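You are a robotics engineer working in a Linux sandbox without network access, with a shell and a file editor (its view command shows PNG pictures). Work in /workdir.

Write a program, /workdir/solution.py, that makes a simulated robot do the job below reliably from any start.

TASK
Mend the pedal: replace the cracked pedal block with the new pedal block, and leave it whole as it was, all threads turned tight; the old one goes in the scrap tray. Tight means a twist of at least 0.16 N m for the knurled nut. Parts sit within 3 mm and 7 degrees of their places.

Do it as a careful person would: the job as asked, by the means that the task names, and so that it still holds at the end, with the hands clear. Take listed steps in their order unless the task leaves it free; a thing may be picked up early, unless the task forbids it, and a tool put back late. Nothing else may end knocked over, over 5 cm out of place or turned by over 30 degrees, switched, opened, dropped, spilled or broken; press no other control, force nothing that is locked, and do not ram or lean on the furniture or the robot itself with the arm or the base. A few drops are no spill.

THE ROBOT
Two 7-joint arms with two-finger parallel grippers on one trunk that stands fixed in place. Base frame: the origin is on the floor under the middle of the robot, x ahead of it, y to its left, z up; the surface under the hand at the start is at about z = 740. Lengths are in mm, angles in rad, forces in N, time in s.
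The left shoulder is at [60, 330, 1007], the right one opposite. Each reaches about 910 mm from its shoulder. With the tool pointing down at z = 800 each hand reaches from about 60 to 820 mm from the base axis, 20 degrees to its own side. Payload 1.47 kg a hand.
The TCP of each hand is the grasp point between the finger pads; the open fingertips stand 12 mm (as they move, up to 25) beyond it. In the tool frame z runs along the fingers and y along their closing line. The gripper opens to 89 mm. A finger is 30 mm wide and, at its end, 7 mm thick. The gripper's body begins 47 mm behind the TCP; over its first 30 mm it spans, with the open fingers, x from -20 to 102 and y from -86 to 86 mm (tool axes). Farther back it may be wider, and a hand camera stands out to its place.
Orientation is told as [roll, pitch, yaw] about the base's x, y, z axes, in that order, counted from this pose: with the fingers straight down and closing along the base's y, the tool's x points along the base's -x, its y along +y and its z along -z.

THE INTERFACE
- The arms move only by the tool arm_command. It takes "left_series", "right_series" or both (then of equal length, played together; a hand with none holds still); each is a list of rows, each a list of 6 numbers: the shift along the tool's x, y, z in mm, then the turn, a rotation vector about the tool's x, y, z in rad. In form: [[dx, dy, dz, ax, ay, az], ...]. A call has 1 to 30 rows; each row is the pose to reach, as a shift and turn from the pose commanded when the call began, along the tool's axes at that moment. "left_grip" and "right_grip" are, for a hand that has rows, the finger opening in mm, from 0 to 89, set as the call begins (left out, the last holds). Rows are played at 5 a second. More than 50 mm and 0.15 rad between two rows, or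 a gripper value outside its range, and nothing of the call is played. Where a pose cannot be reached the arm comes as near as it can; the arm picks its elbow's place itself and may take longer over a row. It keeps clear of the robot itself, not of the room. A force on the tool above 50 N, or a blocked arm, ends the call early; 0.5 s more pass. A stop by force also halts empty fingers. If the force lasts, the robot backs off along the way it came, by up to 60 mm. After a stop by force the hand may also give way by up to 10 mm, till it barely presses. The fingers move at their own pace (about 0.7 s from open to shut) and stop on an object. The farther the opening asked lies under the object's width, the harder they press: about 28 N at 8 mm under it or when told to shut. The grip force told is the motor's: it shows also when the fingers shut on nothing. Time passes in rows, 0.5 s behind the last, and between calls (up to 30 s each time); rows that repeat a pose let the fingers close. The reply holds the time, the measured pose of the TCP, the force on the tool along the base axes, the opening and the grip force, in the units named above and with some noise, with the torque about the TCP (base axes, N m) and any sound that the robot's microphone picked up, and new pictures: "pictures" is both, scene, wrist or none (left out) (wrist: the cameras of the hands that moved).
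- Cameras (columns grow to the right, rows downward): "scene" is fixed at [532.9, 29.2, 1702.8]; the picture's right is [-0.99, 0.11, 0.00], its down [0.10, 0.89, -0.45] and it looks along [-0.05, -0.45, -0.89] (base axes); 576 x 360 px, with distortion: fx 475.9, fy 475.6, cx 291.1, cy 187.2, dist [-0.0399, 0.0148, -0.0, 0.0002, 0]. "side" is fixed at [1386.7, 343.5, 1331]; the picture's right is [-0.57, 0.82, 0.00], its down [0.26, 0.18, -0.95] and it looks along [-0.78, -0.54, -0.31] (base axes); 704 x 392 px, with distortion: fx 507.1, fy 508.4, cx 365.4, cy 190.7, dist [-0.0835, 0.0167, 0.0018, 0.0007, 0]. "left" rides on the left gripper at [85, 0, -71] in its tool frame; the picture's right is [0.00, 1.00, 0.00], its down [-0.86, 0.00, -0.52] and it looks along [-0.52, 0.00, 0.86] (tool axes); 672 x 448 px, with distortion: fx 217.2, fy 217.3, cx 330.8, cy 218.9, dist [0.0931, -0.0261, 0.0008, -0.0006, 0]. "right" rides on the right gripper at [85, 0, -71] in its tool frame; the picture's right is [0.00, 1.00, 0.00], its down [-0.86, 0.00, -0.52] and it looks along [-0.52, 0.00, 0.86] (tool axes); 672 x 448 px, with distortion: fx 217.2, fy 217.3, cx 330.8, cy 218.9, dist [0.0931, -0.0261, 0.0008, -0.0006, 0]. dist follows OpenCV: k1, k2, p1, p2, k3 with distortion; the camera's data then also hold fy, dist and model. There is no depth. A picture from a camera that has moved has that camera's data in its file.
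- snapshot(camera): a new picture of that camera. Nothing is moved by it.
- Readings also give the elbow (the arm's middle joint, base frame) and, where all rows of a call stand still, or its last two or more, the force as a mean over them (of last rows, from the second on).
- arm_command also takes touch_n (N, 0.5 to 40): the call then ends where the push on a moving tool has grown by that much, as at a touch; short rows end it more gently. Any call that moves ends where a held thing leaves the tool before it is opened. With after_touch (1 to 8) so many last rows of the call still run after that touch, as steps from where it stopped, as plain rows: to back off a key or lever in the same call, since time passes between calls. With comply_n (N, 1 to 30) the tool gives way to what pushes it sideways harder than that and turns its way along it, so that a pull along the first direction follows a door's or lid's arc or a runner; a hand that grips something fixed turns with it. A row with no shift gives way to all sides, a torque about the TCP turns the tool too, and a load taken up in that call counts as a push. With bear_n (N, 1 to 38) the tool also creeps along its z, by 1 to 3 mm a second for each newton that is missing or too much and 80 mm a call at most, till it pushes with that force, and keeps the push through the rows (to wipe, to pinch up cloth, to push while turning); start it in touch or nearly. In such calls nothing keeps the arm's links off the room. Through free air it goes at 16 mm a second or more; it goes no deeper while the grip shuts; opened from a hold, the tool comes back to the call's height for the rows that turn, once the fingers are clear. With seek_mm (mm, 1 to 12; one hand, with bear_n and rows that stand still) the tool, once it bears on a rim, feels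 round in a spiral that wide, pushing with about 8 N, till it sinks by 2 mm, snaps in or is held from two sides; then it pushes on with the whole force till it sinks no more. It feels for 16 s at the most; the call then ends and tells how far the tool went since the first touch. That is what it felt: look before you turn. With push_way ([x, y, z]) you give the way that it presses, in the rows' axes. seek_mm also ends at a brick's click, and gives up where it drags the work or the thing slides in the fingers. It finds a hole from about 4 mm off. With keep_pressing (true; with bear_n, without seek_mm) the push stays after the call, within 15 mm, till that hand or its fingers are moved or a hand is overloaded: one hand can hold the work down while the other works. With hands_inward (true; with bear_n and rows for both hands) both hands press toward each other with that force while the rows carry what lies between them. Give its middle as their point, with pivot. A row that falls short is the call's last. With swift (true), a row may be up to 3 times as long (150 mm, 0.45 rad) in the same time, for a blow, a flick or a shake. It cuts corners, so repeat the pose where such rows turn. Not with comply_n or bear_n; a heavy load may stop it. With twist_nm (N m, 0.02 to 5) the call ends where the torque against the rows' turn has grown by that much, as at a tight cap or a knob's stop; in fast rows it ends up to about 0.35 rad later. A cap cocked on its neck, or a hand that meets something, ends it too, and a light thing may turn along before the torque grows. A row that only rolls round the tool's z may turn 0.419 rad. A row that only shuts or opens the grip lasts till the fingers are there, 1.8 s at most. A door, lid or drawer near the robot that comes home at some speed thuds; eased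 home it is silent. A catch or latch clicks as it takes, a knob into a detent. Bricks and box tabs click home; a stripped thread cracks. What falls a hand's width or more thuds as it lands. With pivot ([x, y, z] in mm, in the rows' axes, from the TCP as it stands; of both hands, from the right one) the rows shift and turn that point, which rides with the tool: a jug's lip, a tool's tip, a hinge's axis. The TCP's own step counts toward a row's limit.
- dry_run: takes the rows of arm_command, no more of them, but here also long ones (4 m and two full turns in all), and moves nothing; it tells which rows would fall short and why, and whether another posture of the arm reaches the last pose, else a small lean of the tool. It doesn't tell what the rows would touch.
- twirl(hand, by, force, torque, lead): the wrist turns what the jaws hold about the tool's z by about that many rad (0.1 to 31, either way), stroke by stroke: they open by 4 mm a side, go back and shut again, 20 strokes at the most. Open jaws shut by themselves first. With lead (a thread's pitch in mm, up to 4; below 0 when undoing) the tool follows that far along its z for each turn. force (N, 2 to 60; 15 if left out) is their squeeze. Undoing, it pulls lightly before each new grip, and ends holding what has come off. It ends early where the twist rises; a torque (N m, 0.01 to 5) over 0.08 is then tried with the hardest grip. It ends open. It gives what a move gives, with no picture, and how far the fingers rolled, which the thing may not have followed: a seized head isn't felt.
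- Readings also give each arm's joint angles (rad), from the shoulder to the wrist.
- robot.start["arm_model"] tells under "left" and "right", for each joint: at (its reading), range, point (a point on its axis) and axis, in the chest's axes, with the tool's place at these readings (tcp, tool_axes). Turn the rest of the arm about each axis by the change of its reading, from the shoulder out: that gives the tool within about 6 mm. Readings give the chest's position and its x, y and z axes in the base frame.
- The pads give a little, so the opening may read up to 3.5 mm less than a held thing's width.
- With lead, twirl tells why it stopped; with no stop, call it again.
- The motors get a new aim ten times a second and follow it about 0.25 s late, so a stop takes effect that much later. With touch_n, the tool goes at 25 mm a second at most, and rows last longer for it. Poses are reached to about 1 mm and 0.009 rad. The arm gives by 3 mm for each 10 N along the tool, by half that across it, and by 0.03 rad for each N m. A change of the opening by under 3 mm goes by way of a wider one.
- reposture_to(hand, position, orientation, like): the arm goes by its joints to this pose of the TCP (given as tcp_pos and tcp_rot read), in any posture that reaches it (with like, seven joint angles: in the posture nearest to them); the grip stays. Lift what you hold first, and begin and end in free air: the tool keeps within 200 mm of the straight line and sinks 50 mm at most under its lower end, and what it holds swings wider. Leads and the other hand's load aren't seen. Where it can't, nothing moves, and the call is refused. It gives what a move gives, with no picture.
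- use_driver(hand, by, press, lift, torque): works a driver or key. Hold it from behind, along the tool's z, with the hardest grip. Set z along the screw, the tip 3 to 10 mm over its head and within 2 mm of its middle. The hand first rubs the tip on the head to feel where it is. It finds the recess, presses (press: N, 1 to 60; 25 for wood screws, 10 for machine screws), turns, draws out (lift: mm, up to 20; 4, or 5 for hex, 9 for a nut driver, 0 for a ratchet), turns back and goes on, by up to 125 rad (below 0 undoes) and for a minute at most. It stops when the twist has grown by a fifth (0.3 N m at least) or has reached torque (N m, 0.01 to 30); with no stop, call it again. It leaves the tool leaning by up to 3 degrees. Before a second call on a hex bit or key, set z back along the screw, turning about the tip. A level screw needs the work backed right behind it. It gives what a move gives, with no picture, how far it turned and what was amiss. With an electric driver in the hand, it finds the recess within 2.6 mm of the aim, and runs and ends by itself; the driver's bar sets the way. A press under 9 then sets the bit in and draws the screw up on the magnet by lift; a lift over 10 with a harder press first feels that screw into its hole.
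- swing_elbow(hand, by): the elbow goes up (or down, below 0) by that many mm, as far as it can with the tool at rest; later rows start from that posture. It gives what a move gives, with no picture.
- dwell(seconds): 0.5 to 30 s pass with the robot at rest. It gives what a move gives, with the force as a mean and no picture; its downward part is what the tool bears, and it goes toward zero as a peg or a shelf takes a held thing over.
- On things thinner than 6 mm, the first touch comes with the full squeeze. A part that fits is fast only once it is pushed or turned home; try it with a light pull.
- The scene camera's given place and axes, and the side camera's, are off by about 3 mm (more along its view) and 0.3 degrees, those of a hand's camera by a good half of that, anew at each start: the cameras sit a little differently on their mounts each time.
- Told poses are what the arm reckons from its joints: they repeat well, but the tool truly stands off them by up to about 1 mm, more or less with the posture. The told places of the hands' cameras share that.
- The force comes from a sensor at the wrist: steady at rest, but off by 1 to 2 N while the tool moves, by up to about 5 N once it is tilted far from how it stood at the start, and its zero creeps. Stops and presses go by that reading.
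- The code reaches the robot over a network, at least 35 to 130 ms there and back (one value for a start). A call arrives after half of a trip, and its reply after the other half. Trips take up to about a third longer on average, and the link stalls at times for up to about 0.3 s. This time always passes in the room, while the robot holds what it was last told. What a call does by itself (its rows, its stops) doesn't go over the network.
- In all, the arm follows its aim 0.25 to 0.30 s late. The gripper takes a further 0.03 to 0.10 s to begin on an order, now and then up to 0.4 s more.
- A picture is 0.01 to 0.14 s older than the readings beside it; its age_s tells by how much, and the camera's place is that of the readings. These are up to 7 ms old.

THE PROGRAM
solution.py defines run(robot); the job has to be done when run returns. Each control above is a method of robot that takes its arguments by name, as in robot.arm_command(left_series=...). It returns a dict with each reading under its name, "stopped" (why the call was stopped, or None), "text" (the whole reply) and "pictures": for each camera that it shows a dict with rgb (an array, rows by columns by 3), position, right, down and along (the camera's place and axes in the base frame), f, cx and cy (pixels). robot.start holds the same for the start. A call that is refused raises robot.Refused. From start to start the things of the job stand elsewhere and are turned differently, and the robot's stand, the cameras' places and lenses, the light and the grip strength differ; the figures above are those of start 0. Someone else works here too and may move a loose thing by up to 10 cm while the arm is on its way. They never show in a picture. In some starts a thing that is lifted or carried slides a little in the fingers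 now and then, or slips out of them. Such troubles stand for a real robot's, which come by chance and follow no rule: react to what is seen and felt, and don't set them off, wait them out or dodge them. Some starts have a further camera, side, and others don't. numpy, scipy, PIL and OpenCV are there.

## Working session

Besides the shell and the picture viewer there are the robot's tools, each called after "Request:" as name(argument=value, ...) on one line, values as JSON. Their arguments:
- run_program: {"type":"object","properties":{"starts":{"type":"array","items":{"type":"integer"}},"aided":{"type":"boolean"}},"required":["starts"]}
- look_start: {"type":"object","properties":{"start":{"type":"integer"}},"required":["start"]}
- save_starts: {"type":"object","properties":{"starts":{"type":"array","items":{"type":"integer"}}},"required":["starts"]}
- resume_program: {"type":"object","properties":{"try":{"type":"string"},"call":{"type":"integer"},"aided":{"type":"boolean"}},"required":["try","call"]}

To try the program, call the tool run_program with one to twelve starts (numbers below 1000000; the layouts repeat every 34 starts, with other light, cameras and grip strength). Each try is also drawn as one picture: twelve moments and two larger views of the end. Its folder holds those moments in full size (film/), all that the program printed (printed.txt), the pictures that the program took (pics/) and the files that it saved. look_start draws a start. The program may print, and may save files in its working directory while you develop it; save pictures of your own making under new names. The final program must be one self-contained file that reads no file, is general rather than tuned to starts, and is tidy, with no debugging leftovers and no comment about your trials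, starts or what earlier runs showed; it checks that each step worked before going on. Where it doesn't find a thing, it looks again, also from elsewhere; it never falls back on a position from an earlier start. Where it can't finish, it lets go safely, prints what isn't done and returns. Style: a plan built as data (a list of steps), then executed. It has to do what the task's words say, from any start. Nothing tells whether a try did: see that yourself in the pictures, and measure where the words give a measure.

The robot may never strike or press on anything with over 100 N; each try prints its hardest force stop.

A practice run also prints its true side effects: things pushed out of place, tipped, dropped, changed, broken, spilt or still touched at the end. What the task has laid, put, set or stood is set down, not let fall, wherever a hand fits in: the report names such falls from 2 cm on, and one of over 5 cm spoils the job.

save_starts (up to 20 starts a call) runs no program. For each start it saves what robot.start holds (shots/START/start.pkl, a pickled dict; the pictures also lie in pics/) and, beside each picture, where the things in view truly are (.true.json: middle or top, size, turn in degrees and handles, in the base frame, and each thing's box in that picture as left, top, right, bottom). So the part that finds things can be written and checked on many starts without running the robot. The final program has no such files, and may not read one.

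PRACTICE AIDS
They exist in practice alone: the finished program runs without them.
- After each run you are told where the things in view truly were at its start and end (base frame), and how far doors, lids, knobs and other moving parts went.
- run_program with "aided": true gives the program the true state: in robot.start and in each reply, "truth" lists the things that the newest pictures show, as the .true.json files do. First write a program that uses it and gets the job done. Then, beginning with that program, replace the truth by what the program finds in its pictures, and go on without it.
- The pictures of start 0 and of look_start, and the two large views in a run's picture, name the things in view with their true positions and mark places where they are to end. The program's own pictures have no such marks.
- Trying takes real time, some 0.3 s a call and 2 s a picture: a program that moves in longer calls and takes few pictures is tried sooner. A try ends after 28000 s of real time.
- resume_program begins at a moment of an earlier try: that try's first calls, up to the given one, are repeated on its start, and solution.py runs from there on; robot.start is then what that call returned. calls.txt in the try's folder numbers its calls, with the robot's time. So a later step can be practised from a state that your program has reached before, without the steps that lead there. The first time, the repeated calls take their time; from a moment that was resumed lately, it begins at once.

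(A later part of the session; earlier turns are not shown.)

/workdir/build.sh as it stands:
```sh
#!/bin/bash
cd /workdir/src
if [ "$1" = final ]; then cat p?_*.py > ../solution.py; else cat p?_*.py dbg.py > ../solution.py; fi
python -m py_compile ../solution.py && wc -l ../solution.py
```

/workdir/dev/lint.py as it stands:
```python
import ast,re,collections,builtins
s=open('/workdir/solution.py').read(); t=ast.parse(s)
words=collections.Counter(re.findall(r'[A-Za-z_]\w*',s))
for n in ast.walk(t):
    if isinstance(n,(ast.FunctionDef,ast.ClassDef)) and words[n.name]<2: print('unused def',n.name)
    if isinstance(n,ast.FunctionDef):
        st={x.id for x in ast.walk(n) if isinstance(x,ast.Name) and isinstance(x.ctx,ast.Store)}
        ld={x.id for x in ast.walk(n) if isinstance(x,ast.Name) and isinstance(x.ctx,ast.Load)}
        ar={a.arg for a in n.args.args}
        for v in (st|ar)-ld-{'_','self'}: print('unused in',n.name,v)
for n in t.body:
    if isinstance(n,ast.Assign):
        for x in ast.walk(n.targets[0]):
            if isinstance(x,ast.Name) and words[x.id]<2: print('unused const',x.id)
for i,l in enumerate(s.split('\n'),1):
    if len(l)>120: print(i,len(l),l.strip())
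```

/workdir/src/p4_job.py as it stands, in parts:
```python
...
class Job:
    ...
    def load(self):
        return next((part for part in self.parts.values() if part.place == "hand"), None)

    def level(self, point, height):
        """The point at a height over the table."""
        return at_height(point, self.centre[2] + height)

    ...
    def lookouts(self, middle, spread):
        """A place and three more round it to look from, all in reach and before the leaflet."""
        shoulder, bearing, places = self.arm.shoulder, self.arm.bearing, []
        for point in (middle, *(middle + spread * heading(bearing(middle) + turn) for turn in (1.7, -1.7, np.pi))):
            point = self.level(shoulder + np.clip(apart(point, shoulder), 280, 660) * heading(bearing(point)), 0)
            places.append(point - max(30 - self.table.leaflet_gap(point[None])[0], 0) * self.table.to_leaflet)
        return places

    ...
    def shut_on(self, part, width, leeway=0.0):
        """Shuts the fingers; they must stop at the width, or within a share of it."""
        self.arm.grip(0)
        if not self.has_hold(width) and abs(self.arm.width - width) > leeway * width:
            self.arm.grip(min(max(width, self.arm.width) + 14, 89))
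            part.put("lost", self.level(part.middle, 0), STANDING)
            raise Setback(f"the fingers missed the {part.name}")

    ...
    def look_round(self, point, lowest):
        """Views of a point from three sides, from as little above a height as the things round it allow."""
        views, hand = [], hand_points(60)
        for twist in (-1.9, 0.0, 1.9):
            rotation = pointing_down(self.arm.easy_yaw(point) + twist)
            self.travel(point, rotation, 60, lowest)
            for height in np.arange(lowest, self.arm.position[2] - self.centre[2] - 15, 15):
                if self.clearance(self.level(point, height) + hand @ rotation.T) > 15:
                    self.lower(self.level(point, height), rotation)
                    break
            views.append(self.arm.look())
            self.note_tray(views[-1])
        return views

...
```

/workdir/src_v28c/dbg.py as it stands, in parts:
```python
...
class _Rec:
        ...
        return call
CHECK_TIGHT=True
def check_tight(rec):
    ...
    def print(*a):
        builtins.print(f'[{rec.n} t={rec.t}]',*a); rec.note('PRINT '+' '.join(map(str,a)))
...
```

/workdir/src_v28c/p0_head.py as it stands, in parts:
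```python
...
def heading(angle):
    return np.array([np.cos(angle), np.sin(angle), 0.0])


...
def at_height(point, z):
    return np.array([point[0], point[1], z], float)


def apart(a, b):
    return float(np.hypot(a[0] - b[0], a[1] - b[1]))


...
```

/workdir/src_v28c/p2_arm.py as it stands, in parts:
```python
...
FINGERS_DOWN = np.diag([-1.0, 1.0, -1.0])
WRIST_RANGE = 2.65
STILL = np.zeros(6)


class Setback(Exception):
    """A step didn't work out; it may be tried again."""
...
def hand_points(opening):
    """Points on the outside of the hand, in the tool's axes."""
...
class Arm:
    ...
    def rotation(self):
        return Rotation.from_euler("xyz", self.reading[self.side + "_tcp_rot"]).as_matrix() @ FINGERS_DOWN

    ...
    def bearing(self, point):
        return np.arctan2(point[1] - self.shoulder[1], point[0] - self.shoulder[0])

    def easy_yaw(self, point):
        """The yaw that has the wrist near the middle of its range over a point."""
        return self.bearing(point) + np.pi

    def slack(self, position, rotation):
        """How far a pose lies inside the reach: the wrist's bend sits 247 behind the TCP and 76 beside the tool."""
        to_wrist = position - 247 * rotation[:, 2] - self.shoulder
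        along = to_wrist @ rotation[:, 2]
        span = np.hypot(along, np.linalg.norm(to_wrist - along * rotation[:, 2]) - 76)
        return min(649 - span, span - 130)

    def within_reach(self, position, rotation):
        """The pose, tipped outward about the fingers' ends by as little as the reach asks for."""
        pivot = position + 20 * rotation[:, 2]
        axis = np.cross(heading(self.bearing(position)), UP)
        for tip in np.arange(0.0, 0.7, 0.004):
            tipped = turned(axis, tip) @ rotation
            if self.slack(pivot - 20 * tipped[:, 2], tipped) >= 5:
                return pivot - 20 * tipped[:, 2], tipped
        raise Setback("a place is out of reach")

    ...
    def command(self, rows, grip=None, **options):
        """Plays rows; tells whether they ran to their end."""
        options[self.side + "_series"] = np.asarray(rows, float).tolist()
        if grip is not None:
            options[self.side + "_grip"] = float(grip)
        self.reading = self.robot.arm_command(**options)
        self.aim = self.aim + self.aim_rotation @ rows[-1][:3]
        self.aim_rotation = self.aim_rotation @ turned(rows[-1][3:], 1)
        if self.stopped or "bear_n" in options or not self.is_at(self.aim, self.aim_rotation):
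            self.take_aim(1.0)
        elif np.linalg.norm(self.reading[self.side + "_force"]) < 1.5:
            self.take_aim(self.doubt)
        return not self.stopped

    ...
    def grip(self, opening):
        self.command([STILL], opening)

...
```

```bash
cd /workdir && for r in "2 207 212" "5 259 265" "9 356 361" "18 283 289" "31 276 281" "31 316 321" "31 393 398" "31 436 444" "5 549 554"; do set -- $r; echo "== $1"; awk -v a=$2 -v b=$3 '$1>=a && $1<=b' runs/036_start$1/trace.txt | grep -v "^PRINT" | sed 's/_dropping_travel.//; s/take_off_nut.put_by.//' | cut -c1-175; done
```

```text
== 2
207 t=460.5 take_fallen.feel_down {'touch_n': 7.0} rows=2 p=[374.7, 550.6, 800.1] r=[0.002, -0.539, -1.052] F=[-1.0, 0.3, -1.3] w=38.0 gf=0.0 q7=0.663
208 t=463.6 take_fallen.feel_down {'touch_n': 5.0} rows=12 p=[374.4, 550.3, 772.2] r=[0.002, -0.539, -1.052] F=[-1.0, 0.4, -1.4] w=38.0 gf=0.1 q7=0.576
209 t=464.9 take_fallen.shut_on.grip {'left_grip': 0.0} rows=1 p=[374.4, 550.4, 772.6] r=[0.003, -0.539, -1.052] F=[-1.0, 0.5, -0.8] w=22.4 gf=28.3 q7=0.576
210 t=466.1 take_fallen {} rows=3 p=[374.2, 550.6, 792.7] r=[0.002, -0.539, -1.052] F=[-1.0, 0.4, -2.0] w=22.4 gf=27.7 q7=0.634
211 t=470.3 set_aside.travel.rise {} rows=8 p=[374.1, 550.4, 939.5] r=[0.003, -0.539, -1.054] F=[-0.9, 0.5, -1.9] w=22.4 gf=28.2 q7=1.002
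212 t=473.0 set_aside.travel {} rows=5 p=[374.2, 550.5, 939.0] r=[-0.002, -0.004, -1.051] F=[-0.2, 0.2, -0.3] w=0.0 gf=21.8 q7=1.536 STOP stopped in row 5 (left hand): the hel
== 5
259 t=556.8 take_fallen.feel_down {'touch_n': 7.0} rows=24 p=[483.9, 145.3, 806.1] r=[0.002, -0.359, 1.054] F=[0.5, 0.2, -0.3] w=38.0 gf=0.1 q7=-1.152
260 t=557.6 take_fallen.feel_down {'touch_n': 7.0} rows=1 p=[483.8, 145.1, 801.0] r=[0.002, -0.36, 1.053] F=[0.5, 0.2, -0.4] w=38.0 gf=0.1 q7=-1.145
261 t=560.9 take_fallen.feel_down {'touch_n': 5.0} rows=13 p=[483.8, 145.3, 771.1] r=[0.0, -0.359, 1.054] F=[0.6, 0.2, -0.1] w=38.0 gf=0.0 q7=-1.101
262 t=562.1 take_fallen.shut_on.grip {'left_grip': 0.0} rows=1 p=[483.6, 145.3, 770.9] r=[0.002, -0.36, 1.049] F=[0.6, 0.1, -0.2] w=21.6 gf=28.3 q7=-1.103
263 t=563.3 take_fallen {} rows=3 p=[483.0, 145.3, 791.1] r=[0.002, -0.36, 1.049] F=[0.5, 0.3, -0.6] w=21.6 gf=28.2 q7=-1.131
264 t=568.8 set_aside.travel.rise {} rows=8 p=[482.6, 145.0, 933.9] r=[0.0, -0.358, 1.049] F=[0.4, 0.2, -0.2] w=0.0 gf=22.4 q7=-1.302
265 t=569.7 set_aside.travel {} rows=3 p=[483.3, 146.1, 933.9] r=[0.002, -0.353, 1.049] F=[1.3, 1.2, -0.1] w=0.0 gf=22.1 q7=-1.307 STOP stopped in row 2 (left hand): the held 
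== 9
356 t=799.6 take_fallen.feel_down {'touch_n': 7.0} rows=24 p=[695.7, 133.2, 805.9] r=[0.002, -0.085, -0.637] F=[-0.6, 0.1, -0.2] w=37.6 gf=0.1 q7=2.525
357 t=800.5 take_fallen.feel_down {'touch_n': 7.0} rows=1 p=[696.5, 132.2, 800.8] r=[0.002, -0.087, -0.637] F=[-0.3, -0.1, -0.2] w=37.6 gf=0.0 q7=2.524
358 t=803.7 take_fallen.feel_down {'touch_n': 5.0} rows=13 p=[696.1, 132.6, 770.9] r=[0.0, -0.094, -0.637] F=[-0.3, 0.0, -0.3] w=37.6 gf=0.1 q7=2.503
359 t=804.8 take_fallen.shut_on.grip {'left_grip': 0.0} rows=1 p=[696.0, 132.6, 771.0] r=[0.0, -0.094, -0.637] F=[-0.5, 0.1, 0.1] w=22.5 gf=28.1 q7=2.503
360 t=806.1 take_fallen {} rows=3 p=[695.9, 132.6, 790.5] r=[0.0, -0.094, -0.637] F=[-0.3, 0.1, -0.8] w=22.5 gf=27.7 q7=2.513
361 t=812.5 set_aside.travel.rise {} rows=8 p=[696.7, 132.9, 935.5] r=[0.0, -0.098, -0.637] F=[-0.2, -0.2, -0.5] w=0.0 gf=22.2 q7=2.587 STOP stopped in row 8 (left hand): the 
== 18
283 t=583.5 take_fallen.travel {} rows=7 p=[585.1, 21.3, 926.5] r=[0.004, 0.899, -3.044] F=[-0.9, -2.3, 1.8] w=31.2 gf=0.1 q7=1.906
284 t=588.9 take_fallen.feel_down {'touch_n': 7.0} rows=24 p=[585.1, 20.8, 806.4] r=[0.0, 0.897, -3.044] F=[-1.2, -2.2, 1.7] w=31.2 gf=0.1 q7=2.396
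285 t=589.7 take_fallen.feel_down {'touch_n': 7.0} rows=1 p=[585.2, 21.0, 801.7] r=[0.0, 0.897, -3.044] F=[-1.4, -2.3, 1.7] w=31.2 gf=0.0 q7=2.416
286 t=593.0 take_fallen.feel_down {'touch_n': 5.0} rows=13 p=[585.3, 20.4, 771.3] r=[0.0, 0.899, -3.044] F=[-0.5, -2.6, 1.9] w=31.2 gf=0.1 q7=2.539
287 t=594.0 take_fallen.shut_on.grip {'left_grip': 0.0} rows=1 p=[585.1, 20.7, 771.0] r=[0.0, 0.899, -3.044] F=[-1.2, -2.0, 1.9] w=22.5 gf=22.5 q7=2.543
288 t=595.2 take_fallen {} rows=3 p=[584.6, 21.0, 791.3] r=[0.002, 0.899, -3.044] F=[-1.7, -2.3, 1.6] w=0.0 gf=5.3 q7=2.463
289 t=596.2 _find_fallen.find_fallen.fit_on_pedal.look_round.travel.rise {} rows=7 p=[586.6, 19.7, 803.1] r=[0.01, 0.906, -3.037] F=[-0.2, -3.3, 4.3] w=0.0 gf=17.7 q7=2.433 ST
== 31
276 t=568.9 take_fallen.feel_down {'touch_n': 7.0} rows=24 p=[620.7, 90.2, 807.4] r=[0.0, -0.537, -1.098] F=[-0.3, 0.2, 0.1] w=38.5 gf=0.1 q7=1.401
277 t=569.7 take_fallen.feel_down {'touch_n': 7.0} rows=1 p=[621.1, 89.9, 803.0] r=[0.0, -0.537, -1.098] F=[-0.2, 0.3, 0.0] w=38.5 gf=0.1 q7=1.393
278 t=572.5 take_fallen.feel_down {'touch_n': 5.0} rows=11 p=[621.5, 90.4, 777.1] r=[0.0, -0.537, -1.098] F=[-0.3, 0.0, 0.0] w=38.5 gf=0.0 q7=1.337
279 t=573.8 take_fallen.shut_on.grip {'left_grip': 0.0} rows=1 p=[621.6, 90.4, 777.4] r=[0.0, -0.537, -1.098] F=[0.1, -0.1, 0.7] w=22.0 gf=27.9 q7=1.337
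280 t=575.0 take_fallen {} rows=3 p=[620.7, 90.5, 795.7] r=[0.0, -0.536, -1.096] F=[-0.1, 0.1, -0.5] w=22.0 gf=28.3 q7=1.379
281 t=578.5 set_aside.travel.rise {} rows=8 p=[621.3, 91.1, 919.9] r=[0.007, -0.543, -1.098] F=[-0.2, 0.2, 1.2] w=0.0 gf=21.1 q7=1.655 STOP stopped in row 8 (left hand): the h
== 31
316 t=648.3 take_fallen.feel_down {'touch_n': 7.0} rows=24 p=[587.9, 66.3, 810.9] r=[-0.002, -0.18, -0.785] F=[-0.1, 0.0, 0.3] w=38.0 gf=0.1 q7=2.25
317 t=649.5 take_fallen.feel_down {'touch_n': 7.0} rows=3 p=[587.9, 66.3, 796.3] r=[-0.002, -0.178, -0.787] F=[-0.4, 0.1, 0.0] w=38.0 gf=0.1 q7=2.232
318 t=652.4 take_fallen.feel_down {'touch_n': 5.0} rows=11 p=[587.8, 66.3, 770.0] r=[-0.002, -0.18, -0.787] F=[-0.4, 0.0, 0.5] w=38.0 gf=0.0 q7=2.201
319 t=653.4 take_fallen.shut_on.grip {'left_grip': 0.0} rows=1 p=[587.8, 66.3, 769.9] r=[-0.002, -0.18, -0.787] F=[-0.2, -0.1, 0.5] w=21.5 gf=28.0 q7=2.201
320 t=654.7 take_fallen {} rows=3 p=[587.6, 65.7, 789.8] r=[-0.002, -0.18, -0.787] F=[-0.4, 0.2, -0.2] w=21.5 gf=28.2 q7=2.229
321 t=658.3 set_aside.travel.rise {} rows=8 p=[588.2, 66.0, 925.4] r=[-0.002, -0.18, -0.785] F=[-0.3, 0.4, 0.5] w=0.0 gf=21.3 q7=2.389 STOP stopped in row 8 (left hand): the h
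== 31
393 t=800.9 take_fallen.travel {} rows=7 p=[570.9, 46.0, 926.0] r=[0.0, 0.808, 2.471] F=[-0.2, 0.2, 0.2] w=38.0 gf=0.0 q7=-1.693
394 t=806.3 take_fallen.feel_down {'touch_n': 7.0} rows=24 p=[570.3, 45.5, 808.6] r=[0.002, 0.808, 2.473] F=[-0.1, 0.2, 0.5] w=38.0 gf=0.2 q7=-2.375
395 t=807.4 take_fallen.feel_down {'touch_n': 7.0} rows=2 p=[570.5, 46.2, 798.8] r=[0.0, 0.808, 2.471] F=[-0.2, 0.3, 0.4] w=38.0 gf=0.1 q7=-2.396
396 t=810.2 take_fallen.feel_down {'touch_n': 5.0} rows=11 p=[570.5, 46.1, 773.5] r=[0.002, 0.808, 2.473] F=[-0.3, -0.2, 0.6] w=38.0 gf=0.1 q7=-2.44
397 t=811.2 take_fallen.shut_on.grip {'left_grip': 0.0} rows=1 p=[569.4, 46.6, 774.9] r=[0.005, 0.81, 2.475] F=[-2.6, 1.3, 4.5] w=19.2 gf=28.1 q7=-2.438
398 t=812.4 take_fallen {} rows=3 p=[569.9, 46.4, 786.4] r=[0.0, 0.81, 2.471] F=[0.4, 0.4, 1.0] w=0.0 gf=22.6 q7=-2.419 STOP stopped in row 3 (left hand): the held thing left 
== 31
436 t=885.5 take_fallen.feel_down {'touch_n': 5.0} rows=11 p=[576.2, 47.0, 770.2] r=[0.0, -0.178, -0.84] F=[0.1, 0.2, 0.0] w=38.5 gf=0.0 q7=2.157
437 t=886.8 take_fallen.shut_on.grip {'left_grip': 0.0} rows=1 p=[576.3, 47.4, 770.8] r=[-0.002, -0.178, -0.838] F=[0.3, -0.1, 1.0] w=22.0 gf=27.8 q7=2.157
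438 t=888.0 take_fallen {} rows=3 p=[576.0, 47.2, 790.4] r=[0.0, -0.176, -0.839] F=[-0.2, 0.2, -0.3] w=22.0 gf=27.6 q7=2.185
439 t=891.4 set_aside.travel.rise {} rows=8 p=[575.5, 47.3, 934.7] r=[0.002, -0.179, -0.837] F=[-0.2, 0.0, 0.0] w=22.0 gf=28.0 q7=2.356
440 t=894.0 set_aside.travel.sweep.roll {} rows=10 p=[575.9, 47.9, 934.7] r=[-0.141, 0.112, 1.384] F=[-0.4, 0.3, -0.1] w=22.0 gf=28.6 q7=-1.431
441 t=895.6 set_aside.travel.sweep {} rows=5 p=[716.0, 178.3, 936.6] r=[-0.005, 0.002, 1.389] F=[-0.1, -0.3, 1.3] w=22.0 gf=28.2 q7=-1.665
442 t=898.2 set_aside.travel {} rows=9 p=[716.1, 179.9, 935.8] r=[-0.009, 1.153, 1.384] F=[0.4, 0.2, -0.2] w=22.0 gf=27.9 q7=-2.004
443 PIC96 set_aside.look held knurled nut off(tool)=[-0.4 -0.1  1.7] tilt=104
444 t=900.9 set_aside.set_down.lower {} rows=14 p=[716.5, 180.3, 875.8] r=[-0.012, 1.15, 1.381] F=[0.2, -0.2, 0.3] w=0.0 gf=20.4 q7=-2.082 STOP stopped in row 8 (left hand): t
== 5
549 t=1093.2 put_on.fetch.put_by.take_fallen.feel_down {'touch_n': 7.0} rows=24 p=[609.9, 185.2, 809.7] r=[-0.002, -0.539, -2.007] F=[0.5, 0.4, 0.2] w=39.9 gf=0.0 q7=0.96
550 t=1096.4 put_on.fetch.put_by.take_fallen.feel_down {'touch_n': 5.0} rows=13 p=[609.5, 184.4, 778.0] r=[-0.002, -0.54, -1.998] F=[0.5, 0.6, 0.2] w=39.9 gf=0.1 q7=0.937
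551 t=1097.7 put_on.fetch.put_by.take_fallen.shut_on.grip {'left_grip': 0.0} rows=1 p=[609.6, 184.4, 778.3] r=[-0.002, -0.538, -1.998] F=[0.8, 0.3, 0.5] w=23.9 gf=27.7 q7=0.93
552 t=1098.9 put_on.fetch.put_by.take_fallen {} rows=3 p=[609.3, 184.8, 798.3] r=[-0.004, -0.538, -1.997] F=[0.7, 0.6, -0.4] w=23.9 gf=27.7 q7=0.955
553 t=1101.8 put_on.fetch.put_by.set_aside.travel.rise {} rows=8 p=[609.0, 185.3, 956.8] r=[-0.004, -0.538, -1.997] F=[0.5, 0.4, 0.2] w=0.0 gf=17.8 q7=1.101
554 t=1102.7 put_on.fetch.put_by.set_aside.travel {} rows=5 p=[609.6, 183.1, 958.2] r=[0.003, -0.506, -2.002] F=[0.6, -1.2, 1.5] w=0.0 gf=21.1 q7=1.114 STOP stopped in row 2 (
```

```bash
cd /workdir && for r in "2 392 397" "0 630 647" "23 470 483"; do set -- $r; echo "== $1"; awk -v a=$2 -v b=$3 '$1>=a && $1<=b' runs/036_start$1/trace.txt | grep -v "^PRINT" | sed 's/_dropping_travel.//; s/take_off_nut.put_by.//' | cut -c1-215; done
```

```text
== 2
392 t=834.1 take_off_plate.put_by.set_aside.travel {} rows=3 p=[473.8, 366.8, 959.7] r=[0.005, 0.0, -0.21] F=[0.1, -0.1, -1.1] w=2.6 gf=25.3 q7=2.796
393 t=836.3 take_off_plate.put_by.set_aside.travel.sweep.roll {} rows=7 p=[473.9, 367.1, 959.8] r=[0.0, 0.0, -2.89] F=[-0.2, 0.1, -1.1] w=2.6 gf=25.2 q7=0.147
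394 t=839.2 take_off_plate.put_by.set_aside.travel.sweep {} rows=7 p=[281.9, 534.1, 960.8] r=[0.0, 0.0, -2.899] F=[-0.2, 0.1, -0.8] w=2.6 gf=24.9 q7=-0.374
395 t=840.8 take_off_plate.put_by.set_aside.travel {} rows=5 p=[281.4, 534.1, 959.9] r=[-0.585, 0.227, -3.044] F=[-0.2, 0.2, 0.3] w=2.6 gf=25.3 q7=-0.051
396 PIC61 take_off_plate.put_by.set_aside.look held pedal end plate off(tool)=[0.2 0.4 0.3] tilt=57
397 t=844.9 take_off_plate.put_by.set_aside.travel {} rows=5 p=[281.6, 534.6, 960.4] r=[-0.004, -0.002, -2.894] F=[0.0, 0.2, -1.0] w=2.6 gf=25.0 q7=-0.363
== 0
630 PIC117 scrap.bring_over_tray.look held cracked pedal block off(tool)=[-8.2 -0.4 -8.2] tilt=106
631 t=1214.5 scrap.set_down.lower {} rows=2 p=[347.1, -358.4, 812.3] r=[0.0, -0.002, -2.99] F=[0.0, 0.7, 0.0] w=77.3 gf=27.7 q7=0.033
632 t=1218.5 scrap.set_down.feel_down {'touch_n': 3.0} rows=21 p=[347.5, -358.1, 776.3] r=[0.002, -0.002, -2.99] F=[-0.2, 0.7, 0.6] w=77.3 gf=27.7 q7=-0.021 STOP stopped in row 17 (right hand): the force on the tool
633 REFUSED scrap.set_down.let_go.grip arm_command {'right_series': [[0.0, 0.0, 0.0, 0.0, 0.0, 0.0]], 'right_grip': 90.3} 90.3 is not a number from 0 to 89
634 t=1220.8 scrap._find_fallen.find_fallen.find_below.look_round.travel.rise {} rows=8 p=[346.9, -358.0, 926.5] r=[0.002, -0.002, -2.988] F=[0.1, 1.2, 0.1] w=77.3 gf=27.8 q7=0.054
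635 t=1221.6 scrap._find_fallen.find_fallen.find_below.look_round.travel {} rows=1 p=[346.6, -358.0, 960.0] r=[0.0, -0.002, -2.99] F=[-0.1, 1.0, -0.3] w=77.3 gf=28.0 q7=0.051
636 t=1223.2 scrap._find_fallen.find_fallen.find_below.look_round.travel.sweep.roll {'right_grip': 60.0} rows=5 p=[347.3, -358.2, 960.1] r=[0.0, -0.002, 1.269] F=[0.0, 0.9, -0.1] w=77.3 gf=28.4 q7=1.817
637 t=1224.0 scrap._find_fallen.find_fallen.find_below.look_round.travel.sweep {'right_grip': 60.0} rows=1 p=[342.0, -322.7, 959.7] r=[-0.002, -0.002, 1.272] F=[-0.3, 0.6, -0.5] w=77.3 gf=28.0 q7=1.894
638 PIC118 scrap._find_fallen.find_fallen.find_below.look_round under cracked pedal block [344.0, -315.0, 948.0] tilt=106
639 t=1226.1 scrap._find_fallen.find_fallen.find_below.look_round.travel.sweep.roll {'right_grip': 60.0} rows=5 p=[342.0, -322.8, 959.8] r=[0.0, 0.0, -3.119] F=[0.2, 1.0, 0.0] w=77.3 gf=27.7 q7=0.241
640 t=1226.9 scrap._find_fallen.find_fallen.find_below.look_round.travel.sweep {'right_grip': 60.0} rows=1 p=[342.1, -323.0, 959.6] r=[0.0, 0.0, -3.112] F=[-0.3, 0.9, 0.0] w=77.3 gf=27.5 q7=0.232
641 PIC119 scrap._find_fallen.find_fallen.find_below.look_round under cracked pedal block [334.0, -323.0, 948.0] tilt=106
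642 t=1229.0 scrap._find_fallen.find_fallen.find_below.look_round.travel.sweep.roll {'right_grip': 60.0} rows=5 p=[342.0, -322.7, 959.7] r=[0.002, 0.0, -1.218] F=[0.0, 0.9, -0.2] w=77.3 gf=27.9 q7=-1.356
643 t=1229.8 scrap._find_fallen.find_fallen.find_below.look_round.travel.sweep {'right_grip': 60.0} rows=1 p=[342.1, -322.6, 959.8] r=[0.002, -0.002, -1.213] F=[0.0, 0.9, -0.4] w=77.3 gf=27.4 q7=-1.361
644 PIC120 scrap._find_fallen.find_fallen.find_below.look_round under cracked pedal block [345.0, -330.0, 948.0] tilt=106
645 t=1239.4 scrap._find_fallen.find_fallen.find_below.confirm_fallen.look_round.travel.sweep.roll {'right_grip': 60.0} rows=9 p=[342.3, -322.5, 959.8] r=[-0.002, -0.002, 1.569] F=[0.0, 0.9, 0.0] w=77.3 gf=28.0 q7=1
646 t=1240.9 scrap._find_fallen.find_fallen.find_below.confirm_fallen.look_round.travel.sweep {'right_grip': 60.0} rows=4 p=[233.6, -271.4, 926.2] r=[0.0, -0.002, 1.572] F=[0.0, 0.7, 0.1] w=77.3 gf=27.4 q7=1.803
647 t=1241.7 scrap._find_fallen.find_fallen.find_below.look_round.travel {} rows=1 p=[233.9, -270.9, 960.3] r=[0.0, -0.002, 1.572] F=[-0.1, 0.9, 0.0] w=77.3 gf=27.9 q7=1.799
== 23
470 t=969.3 put_on.fetch.put_by._find_fallen.find_fallen.find_below.confirm_fallen.look_round.travel.sweep {'left_grip': 60.0} rows=1 p=[645.0, -122.1, 925.2] r=[0.148, -0.049, -1.904] F=[0.3, -0.2, 0.5] w=60.1 gf=0
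471 t=970.4 put_on.fetch.put_by._find_fallen.find_fallen.find_below.confirm_fallen.look_round.lower {} rows=2 p=[644.8, -122.5, 911.9] r=[0.141, -0.046, -1.904] F=[-0.1, -0.1, 0.3] w=60.1 gf=0.1 q7=1.855
472 t=972.2 put_on.fetch.put_by._find_fallen.find_fallen.find_below.confirm_fallen.look_round.lower {'touch_n': 6} rows=6 p=[645.3, -123.1, 886.6] r=[0.122, -0.042, -1.903] F=[0.3, -0.1, 0.8] w=60.1 gf=0.0 q7=1.854
473 PIC81 put_on.fetch.put_by._find_fallen.find_fallen.find_below.confirm_fallen.look_round under knurled nut [545.0, -138.0, 749.0] tilt=0
474 t=974.1 put_on.fetch.put_by._find_fallen.find_fallen.find_below.confirm_fallen.look_round.travel.rise {} rows=2 p=[645.2, -122.1, 925.0] r=[0.145, -0.047, -1.904] F=[0.4, -0.1, 0.2] w=60.1 gf=0.1 q7=1.857
475 t=976.7 put_on.fetch.put_by._find_fallen.find_fallen.find_below.confirm_fallen.look_round.travel.sweep.roll {'left_grip': 60.0} rows=9 p=[645.1, -122.4, 925.7] r=[-0.161, -0.007, 0.871] F=[0.0, -0.2, 0.4] w=60.1
476 t=978.6 put_on.fetch.put_by._find_fallen.find_fallen.find_below.confirm_fallen.look_round.travel.sweep {'left_grip': 60.0} rows=6 p=[786.8, 48.7, 924.7] r=[-0.302, -0.101, 0.888] F=[0.3, -0.4, 1.1] w=60.1 gf=0.0
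477 t=980.2 put_on.fetch.put_by._find_fallen.find_fallen.find_below.confirm_fallen.look_round.lower {} rows=4 p=[787.3, 49.2, 880.6] r=[-0.269, -0.089, 0.883] F=[0.0, 0.1, 0.5] w=60.1 gf=0.2 q7=-1.824
478 t=981.8 put_on.fetch.put_by._find_fallen.find_fallen.find_below.confirm_fallen.look_round.lower {'touch_n': 6} rows=5 p=[788.1, 48.5, 855.7] r=[-0.26, -0.091, 0.883] F=[-0.1, -0.1, 0.7] w=60.1 gf=0.1 q7=-1.819
479 PIC82 put_on.fetch.put_by._find_fallen.find_fallen.find_below.confirm_fallen.look_round under pedal block [787.0, 44.0, 769.0] tilt=60
480 t=983.8 put_on.fetch.put_by._find_fallen.find_fallen.find_below.confirm_fallen.look_round.travel.rise {} rows=4 p=[787.2, 49.1, 924.5] r=[-0.297, -0.103, 0.887] F=[-0.1, 0.0, 0.3] w=60.1 gf=0.1 q7=-1.824
481 t=984.6 put_on.fetch.put_by._find_fallen.find_fallen.find_below.confirm_fallen.look_round.travel {} rows=1 p=[781.7, 51.1, 924.3] r=[-0.277, -0.098, 0.865] F=[0.0, -0.1, 0.4] w=60.1 gf=0.1 q7=-1.84
482 t=985.8 put_on.fetch.put_by._find_fallen.find_fallen.find_below.confirm_fallen.look_round.travel.sweep {'left_grip': 60.0} rows=19 p=[780.6, 52.1, 924.1] r=[-0.258, -0.065, 1.017] F=[0.3, -0.1, 0.5] w=60.1 gf=0.
483 t=986.6 put_on.fetch.put_by._find_fallen.find_fallen.find_below.look_round.travel {} rows=1 p=[778.9, 52.8, 954.5] r=[-0.3, -0.073, 1.019] F=[0.3, 0.1, -1.1] w=60.1 gf=0.1 q7=-1.702
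```

```bash
cd /workdir && python - <<'E'
from dev.edit import sub
sub('p2_arm.py',[('''    def slack(self, position, rotation):
        """How far a pose lies inside the reach: the wrist's bend sits 247 behind the TCP and 76 beside the tool."""
        to_wrist = position - 247 * rotation[:, 2] - self.shoulder
        along = to_wrist @ rotation[:, 2]
        span = np.hypot(along, np.linalg.norm(to_wrist - along * rotation[:, 2]) - 76)
        return min(649 - span, span - 130)
''','''    def span(self, position, rotation):
        """The distance from the shoulder to the wrist's bend, which sits 247 behind the TCP and 76 beside the tool."""
        to_wrist = position - 247 * rotation[:, 2] - self.shoulder
        along = to_wrist @ rotation[:, 2]
        return np.hypot(along, np.linalg.norm(to_wrist - along * rotation[:, 2]) - 76)

    def slack(self, position, rotation):
        """How far a pose lies inside the reach."""
        span = self.span(position, rotation)
        return min(LONGEST_SPAN - span, span - SHORTEST_SPAN)
'''),
("            if self.slack(pivot - 20 * tipped[:, 2], tipped) >= 5:","            if self.span(pivot - 20 * tipped[:, 2], tipped) <= LONGEST_SPAN - 5:"),
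("WRIST_RANGE = 2.65\n","WRIST_RANGE = 2.65\nSHORTEST_SPAN = 130.0\nLONGEST_SPAN = 649.0\nWIDEST_GRIP = 89.0\n"),
('''options[self.side + "_grip"] = float(grip)''','''options[self.side + "_grip"] = float(min(grip, WIDEST_GRIP))'''),
('''    def easy_yaw(self, point):''','''    def nearest(self, point, least, most):
        """The point nearest to this one that lies within a range of distances from the shoulder, seen from above."""
        distance = np.clip(apart(point, self.shoulder), least, most)
        return at_height(self.shoulder + distance * heading(self.bearing(point)), point[2])

    def easy_yaw(self, point):'''),
])
sub('p4_job.py',[("self.arm.grip(min(max(width, self.arm.width) + 14, 89))","self.arm.grip(max(width, self.arm.width) + 14)"),
('''        shoulder, bearing, places = self.arm.shoulder, self.arm.bearing, []
        for point in (middle, *(middle + spread * heading(bearing(middle) + turn) for turn in (1.7, -1.7, np.pi))):
            point = self.level(shoulder + np.clip(apart(point, shoulder), 280, 660) * heading(bearing(point)), 0)
''','''        bearing, places = self.arm.bearing(middle), []
        for point in (middle, *(middle + spread * heading(bearing + turn) for turn in (1.7, -1.7, np.pi))):
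            point = self.level(self.arm.nearest(point, 280, 660), 0)
'''),
('''        views, hand = [], hand_points(60)
''','''        views, hand, point = [], hand_points(60), self.arm.nearest(point, 230, 715)
''')])
E
./build.sh final && python dev/lint.py; python - <<'E'
import pickle,numpy as np,glob,json
# distances of pedal from nearest shoulder in all layouts
d=[]
for s in range(34):
    T=[]
    for f in glob.glob(f'/workdir/shots/{s}/pics/*.true.json')+glob.glob(f'/workdir/shots/{s}/*.true.json'):
        T+=json.load(open(f)) if isinstance(json.load(open(f)),list) else json.load(open(f)).get('things',[])
    b=[t for t in T if 'barrel' in t.get('name','') and ('middle' in t or 'centre' in t)]
    if b:
        c=np.array(b[0].get('middle',b[0].get('centre')))[:2]; d.append(round(min(np.hypot(*(c-[60,330])),np.hypot(*(c-[60,-330])))))
print(d)
E
```

```text
1839 ../solution.py
unused in pedal_candidates score
[454, 622, 398, 559, 654, 559, 559, 371, 416, 607, 509, 559, 395, 676, 654, 483, 622, 559, 576, 654, 559, 622, 483, 670, 607, 531, 607, 509, 559, 559, 559, 654, 559, 607]
```

```bash
cd /workdir && cp -r src src_v28d && cat dev/resume2.py && cat src/p?_*.py dev/resume_lib.py dev/resume2.py src/dbg.py | sed 's/^CHECK_TIGHT=True/CHECK_TIGHT=False/' > solution.py && python -m py_compile solution.py
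```

```text
def run(robot):
    right=apart(robot.start['right_tcp_pos'],(665,-28))<200
    job=resumed_job(robot,13 if right else 19)
    if right:
        restore(job,'027_start251','right',(665,-28,740),np.radians(45),(537,-93,-160),{'first nut':('table',(606,57,740)),'second nut':('table',(533,46,740)),'end plate':('table',(594,128,740)),'new block':('lost',(640,-50,740)),'cracked block':('tray',(539,-103,744))})
        steps=PLAN[9:11]
    else:
        restore(job,'027_start257','left',(629,7,740),np.radians(45),(447,-37,-110),{'first nut':('table',(725,187,740)),'second nut':('table',(714,126,740)),'end plate':('lost',(629,7,740)),'new block':('table',(615,155,740)),'cracked block':('pedal',None)})
        steps=PLAN[6:7]
    job.tray=None
    for v in job.views[::-1]: job.note_tray(v)
    for s in steps: print(s.what,attempt(job,s))
    print({n:(p.place,p.foot.round()) for n,p in job.parts.items()}); job.withdraw(); job.arm.look()
```

Request:
resume_program(try="027_start251", call=135, aided=true)

```text
start 251: the program ran to its end; ended at 613 s after 189 calls; force stops 0; side effects: none; picture: runs/037_start251/film.png
truly, at the start (base frame, mm): pedal block middle [688.0, -5.0, 826.0], turned -135.0 degrees; pedal block middle [677.0, 98.0, 776.0], turned -11.0 degrees; pedal barrel middle [665.0, -28.0, 825.0], turned -135.0 degrees; pedal end plate middle [665.0, -28.0, 870.0], turned -135.0 degrees; knurled nut middle [688.0, -5.0, 874.0], turned -135.0 degrees; knurled nut middle [641.0, -52.0, 874.0], turned -135.0 degrees; cracked pedal block middle [641.0, -52.0, 826.0], turned -135.0 degrees; scrap tray top [539.0, -91.0, 744.0], turned -160.0 degrees; scrap tray middle [539.0, -91.0, 755.0], turned -160.0 degrees
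truly, at the end (base frame, mm): pedal block middle [688.0, -5.0, 826.0], turned -135.0 degrees; pedal block middle [642.0, -51.0, 826.0], turned 135.0 degrees; pedal barrel middle [665.0, -28.0, 825.0], turned -135.0 degrees; pedal end plate middle [665.0, -28.0, 870.0], turned -135.0 degrees; knurled nut middle [606.0, 57.0, 749.0], turned 19.0 degrees; knurled nut middle [533.0, 46.0, 749.0], turned -8.0 degrees; cracked pedal block middle [538.0, -103.0, 780.0], turned 163.0 degrees; scrap tray top [538.0, -91.0, 744.0], turned -160.0 degrees; leaflet middle [775.0, -159.0, 873.0], turned -138.0 degrees; scrap tray middle [538.0, -91.0, 755.0], turned -160.0 degrees
[19 t=310.9] FOUND new block fallen tilt 77 ('pedal b', 103, [0, -1, -1])
[93 t=449.5] FOUND new block fallen tilt 90 ('pedal b', 90, [1, 0, 0])
[139 t=537.0] FOUND new block table tilt 0 ('pedal b', 0, [2, -1, 0])
[159 t=571.4] put on the new block True
[186 t=610.5] put on the end plate True
[186 t=610.5] {'first nut': ('table', array([607.,  56., 740.])), 'second nut': ('table', array([534.,  47., 740.])), 'end plate': ('pedal', array([666., -29., 862.])), 'cracked block': ('tray', array([ 539., -103.,  744.])), 'new block': ('pedal', array([643., -52., 790.]))}
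```

```bash
cd /workdir && ./build.sh final && cp solution.py final_v28.py && cp -r src src_v28 && python dev/lint.py; awk 'length>120' solution.py | wc -l
```

```text
1839 ../solution.py
unused in pedal_candidates score
0
```

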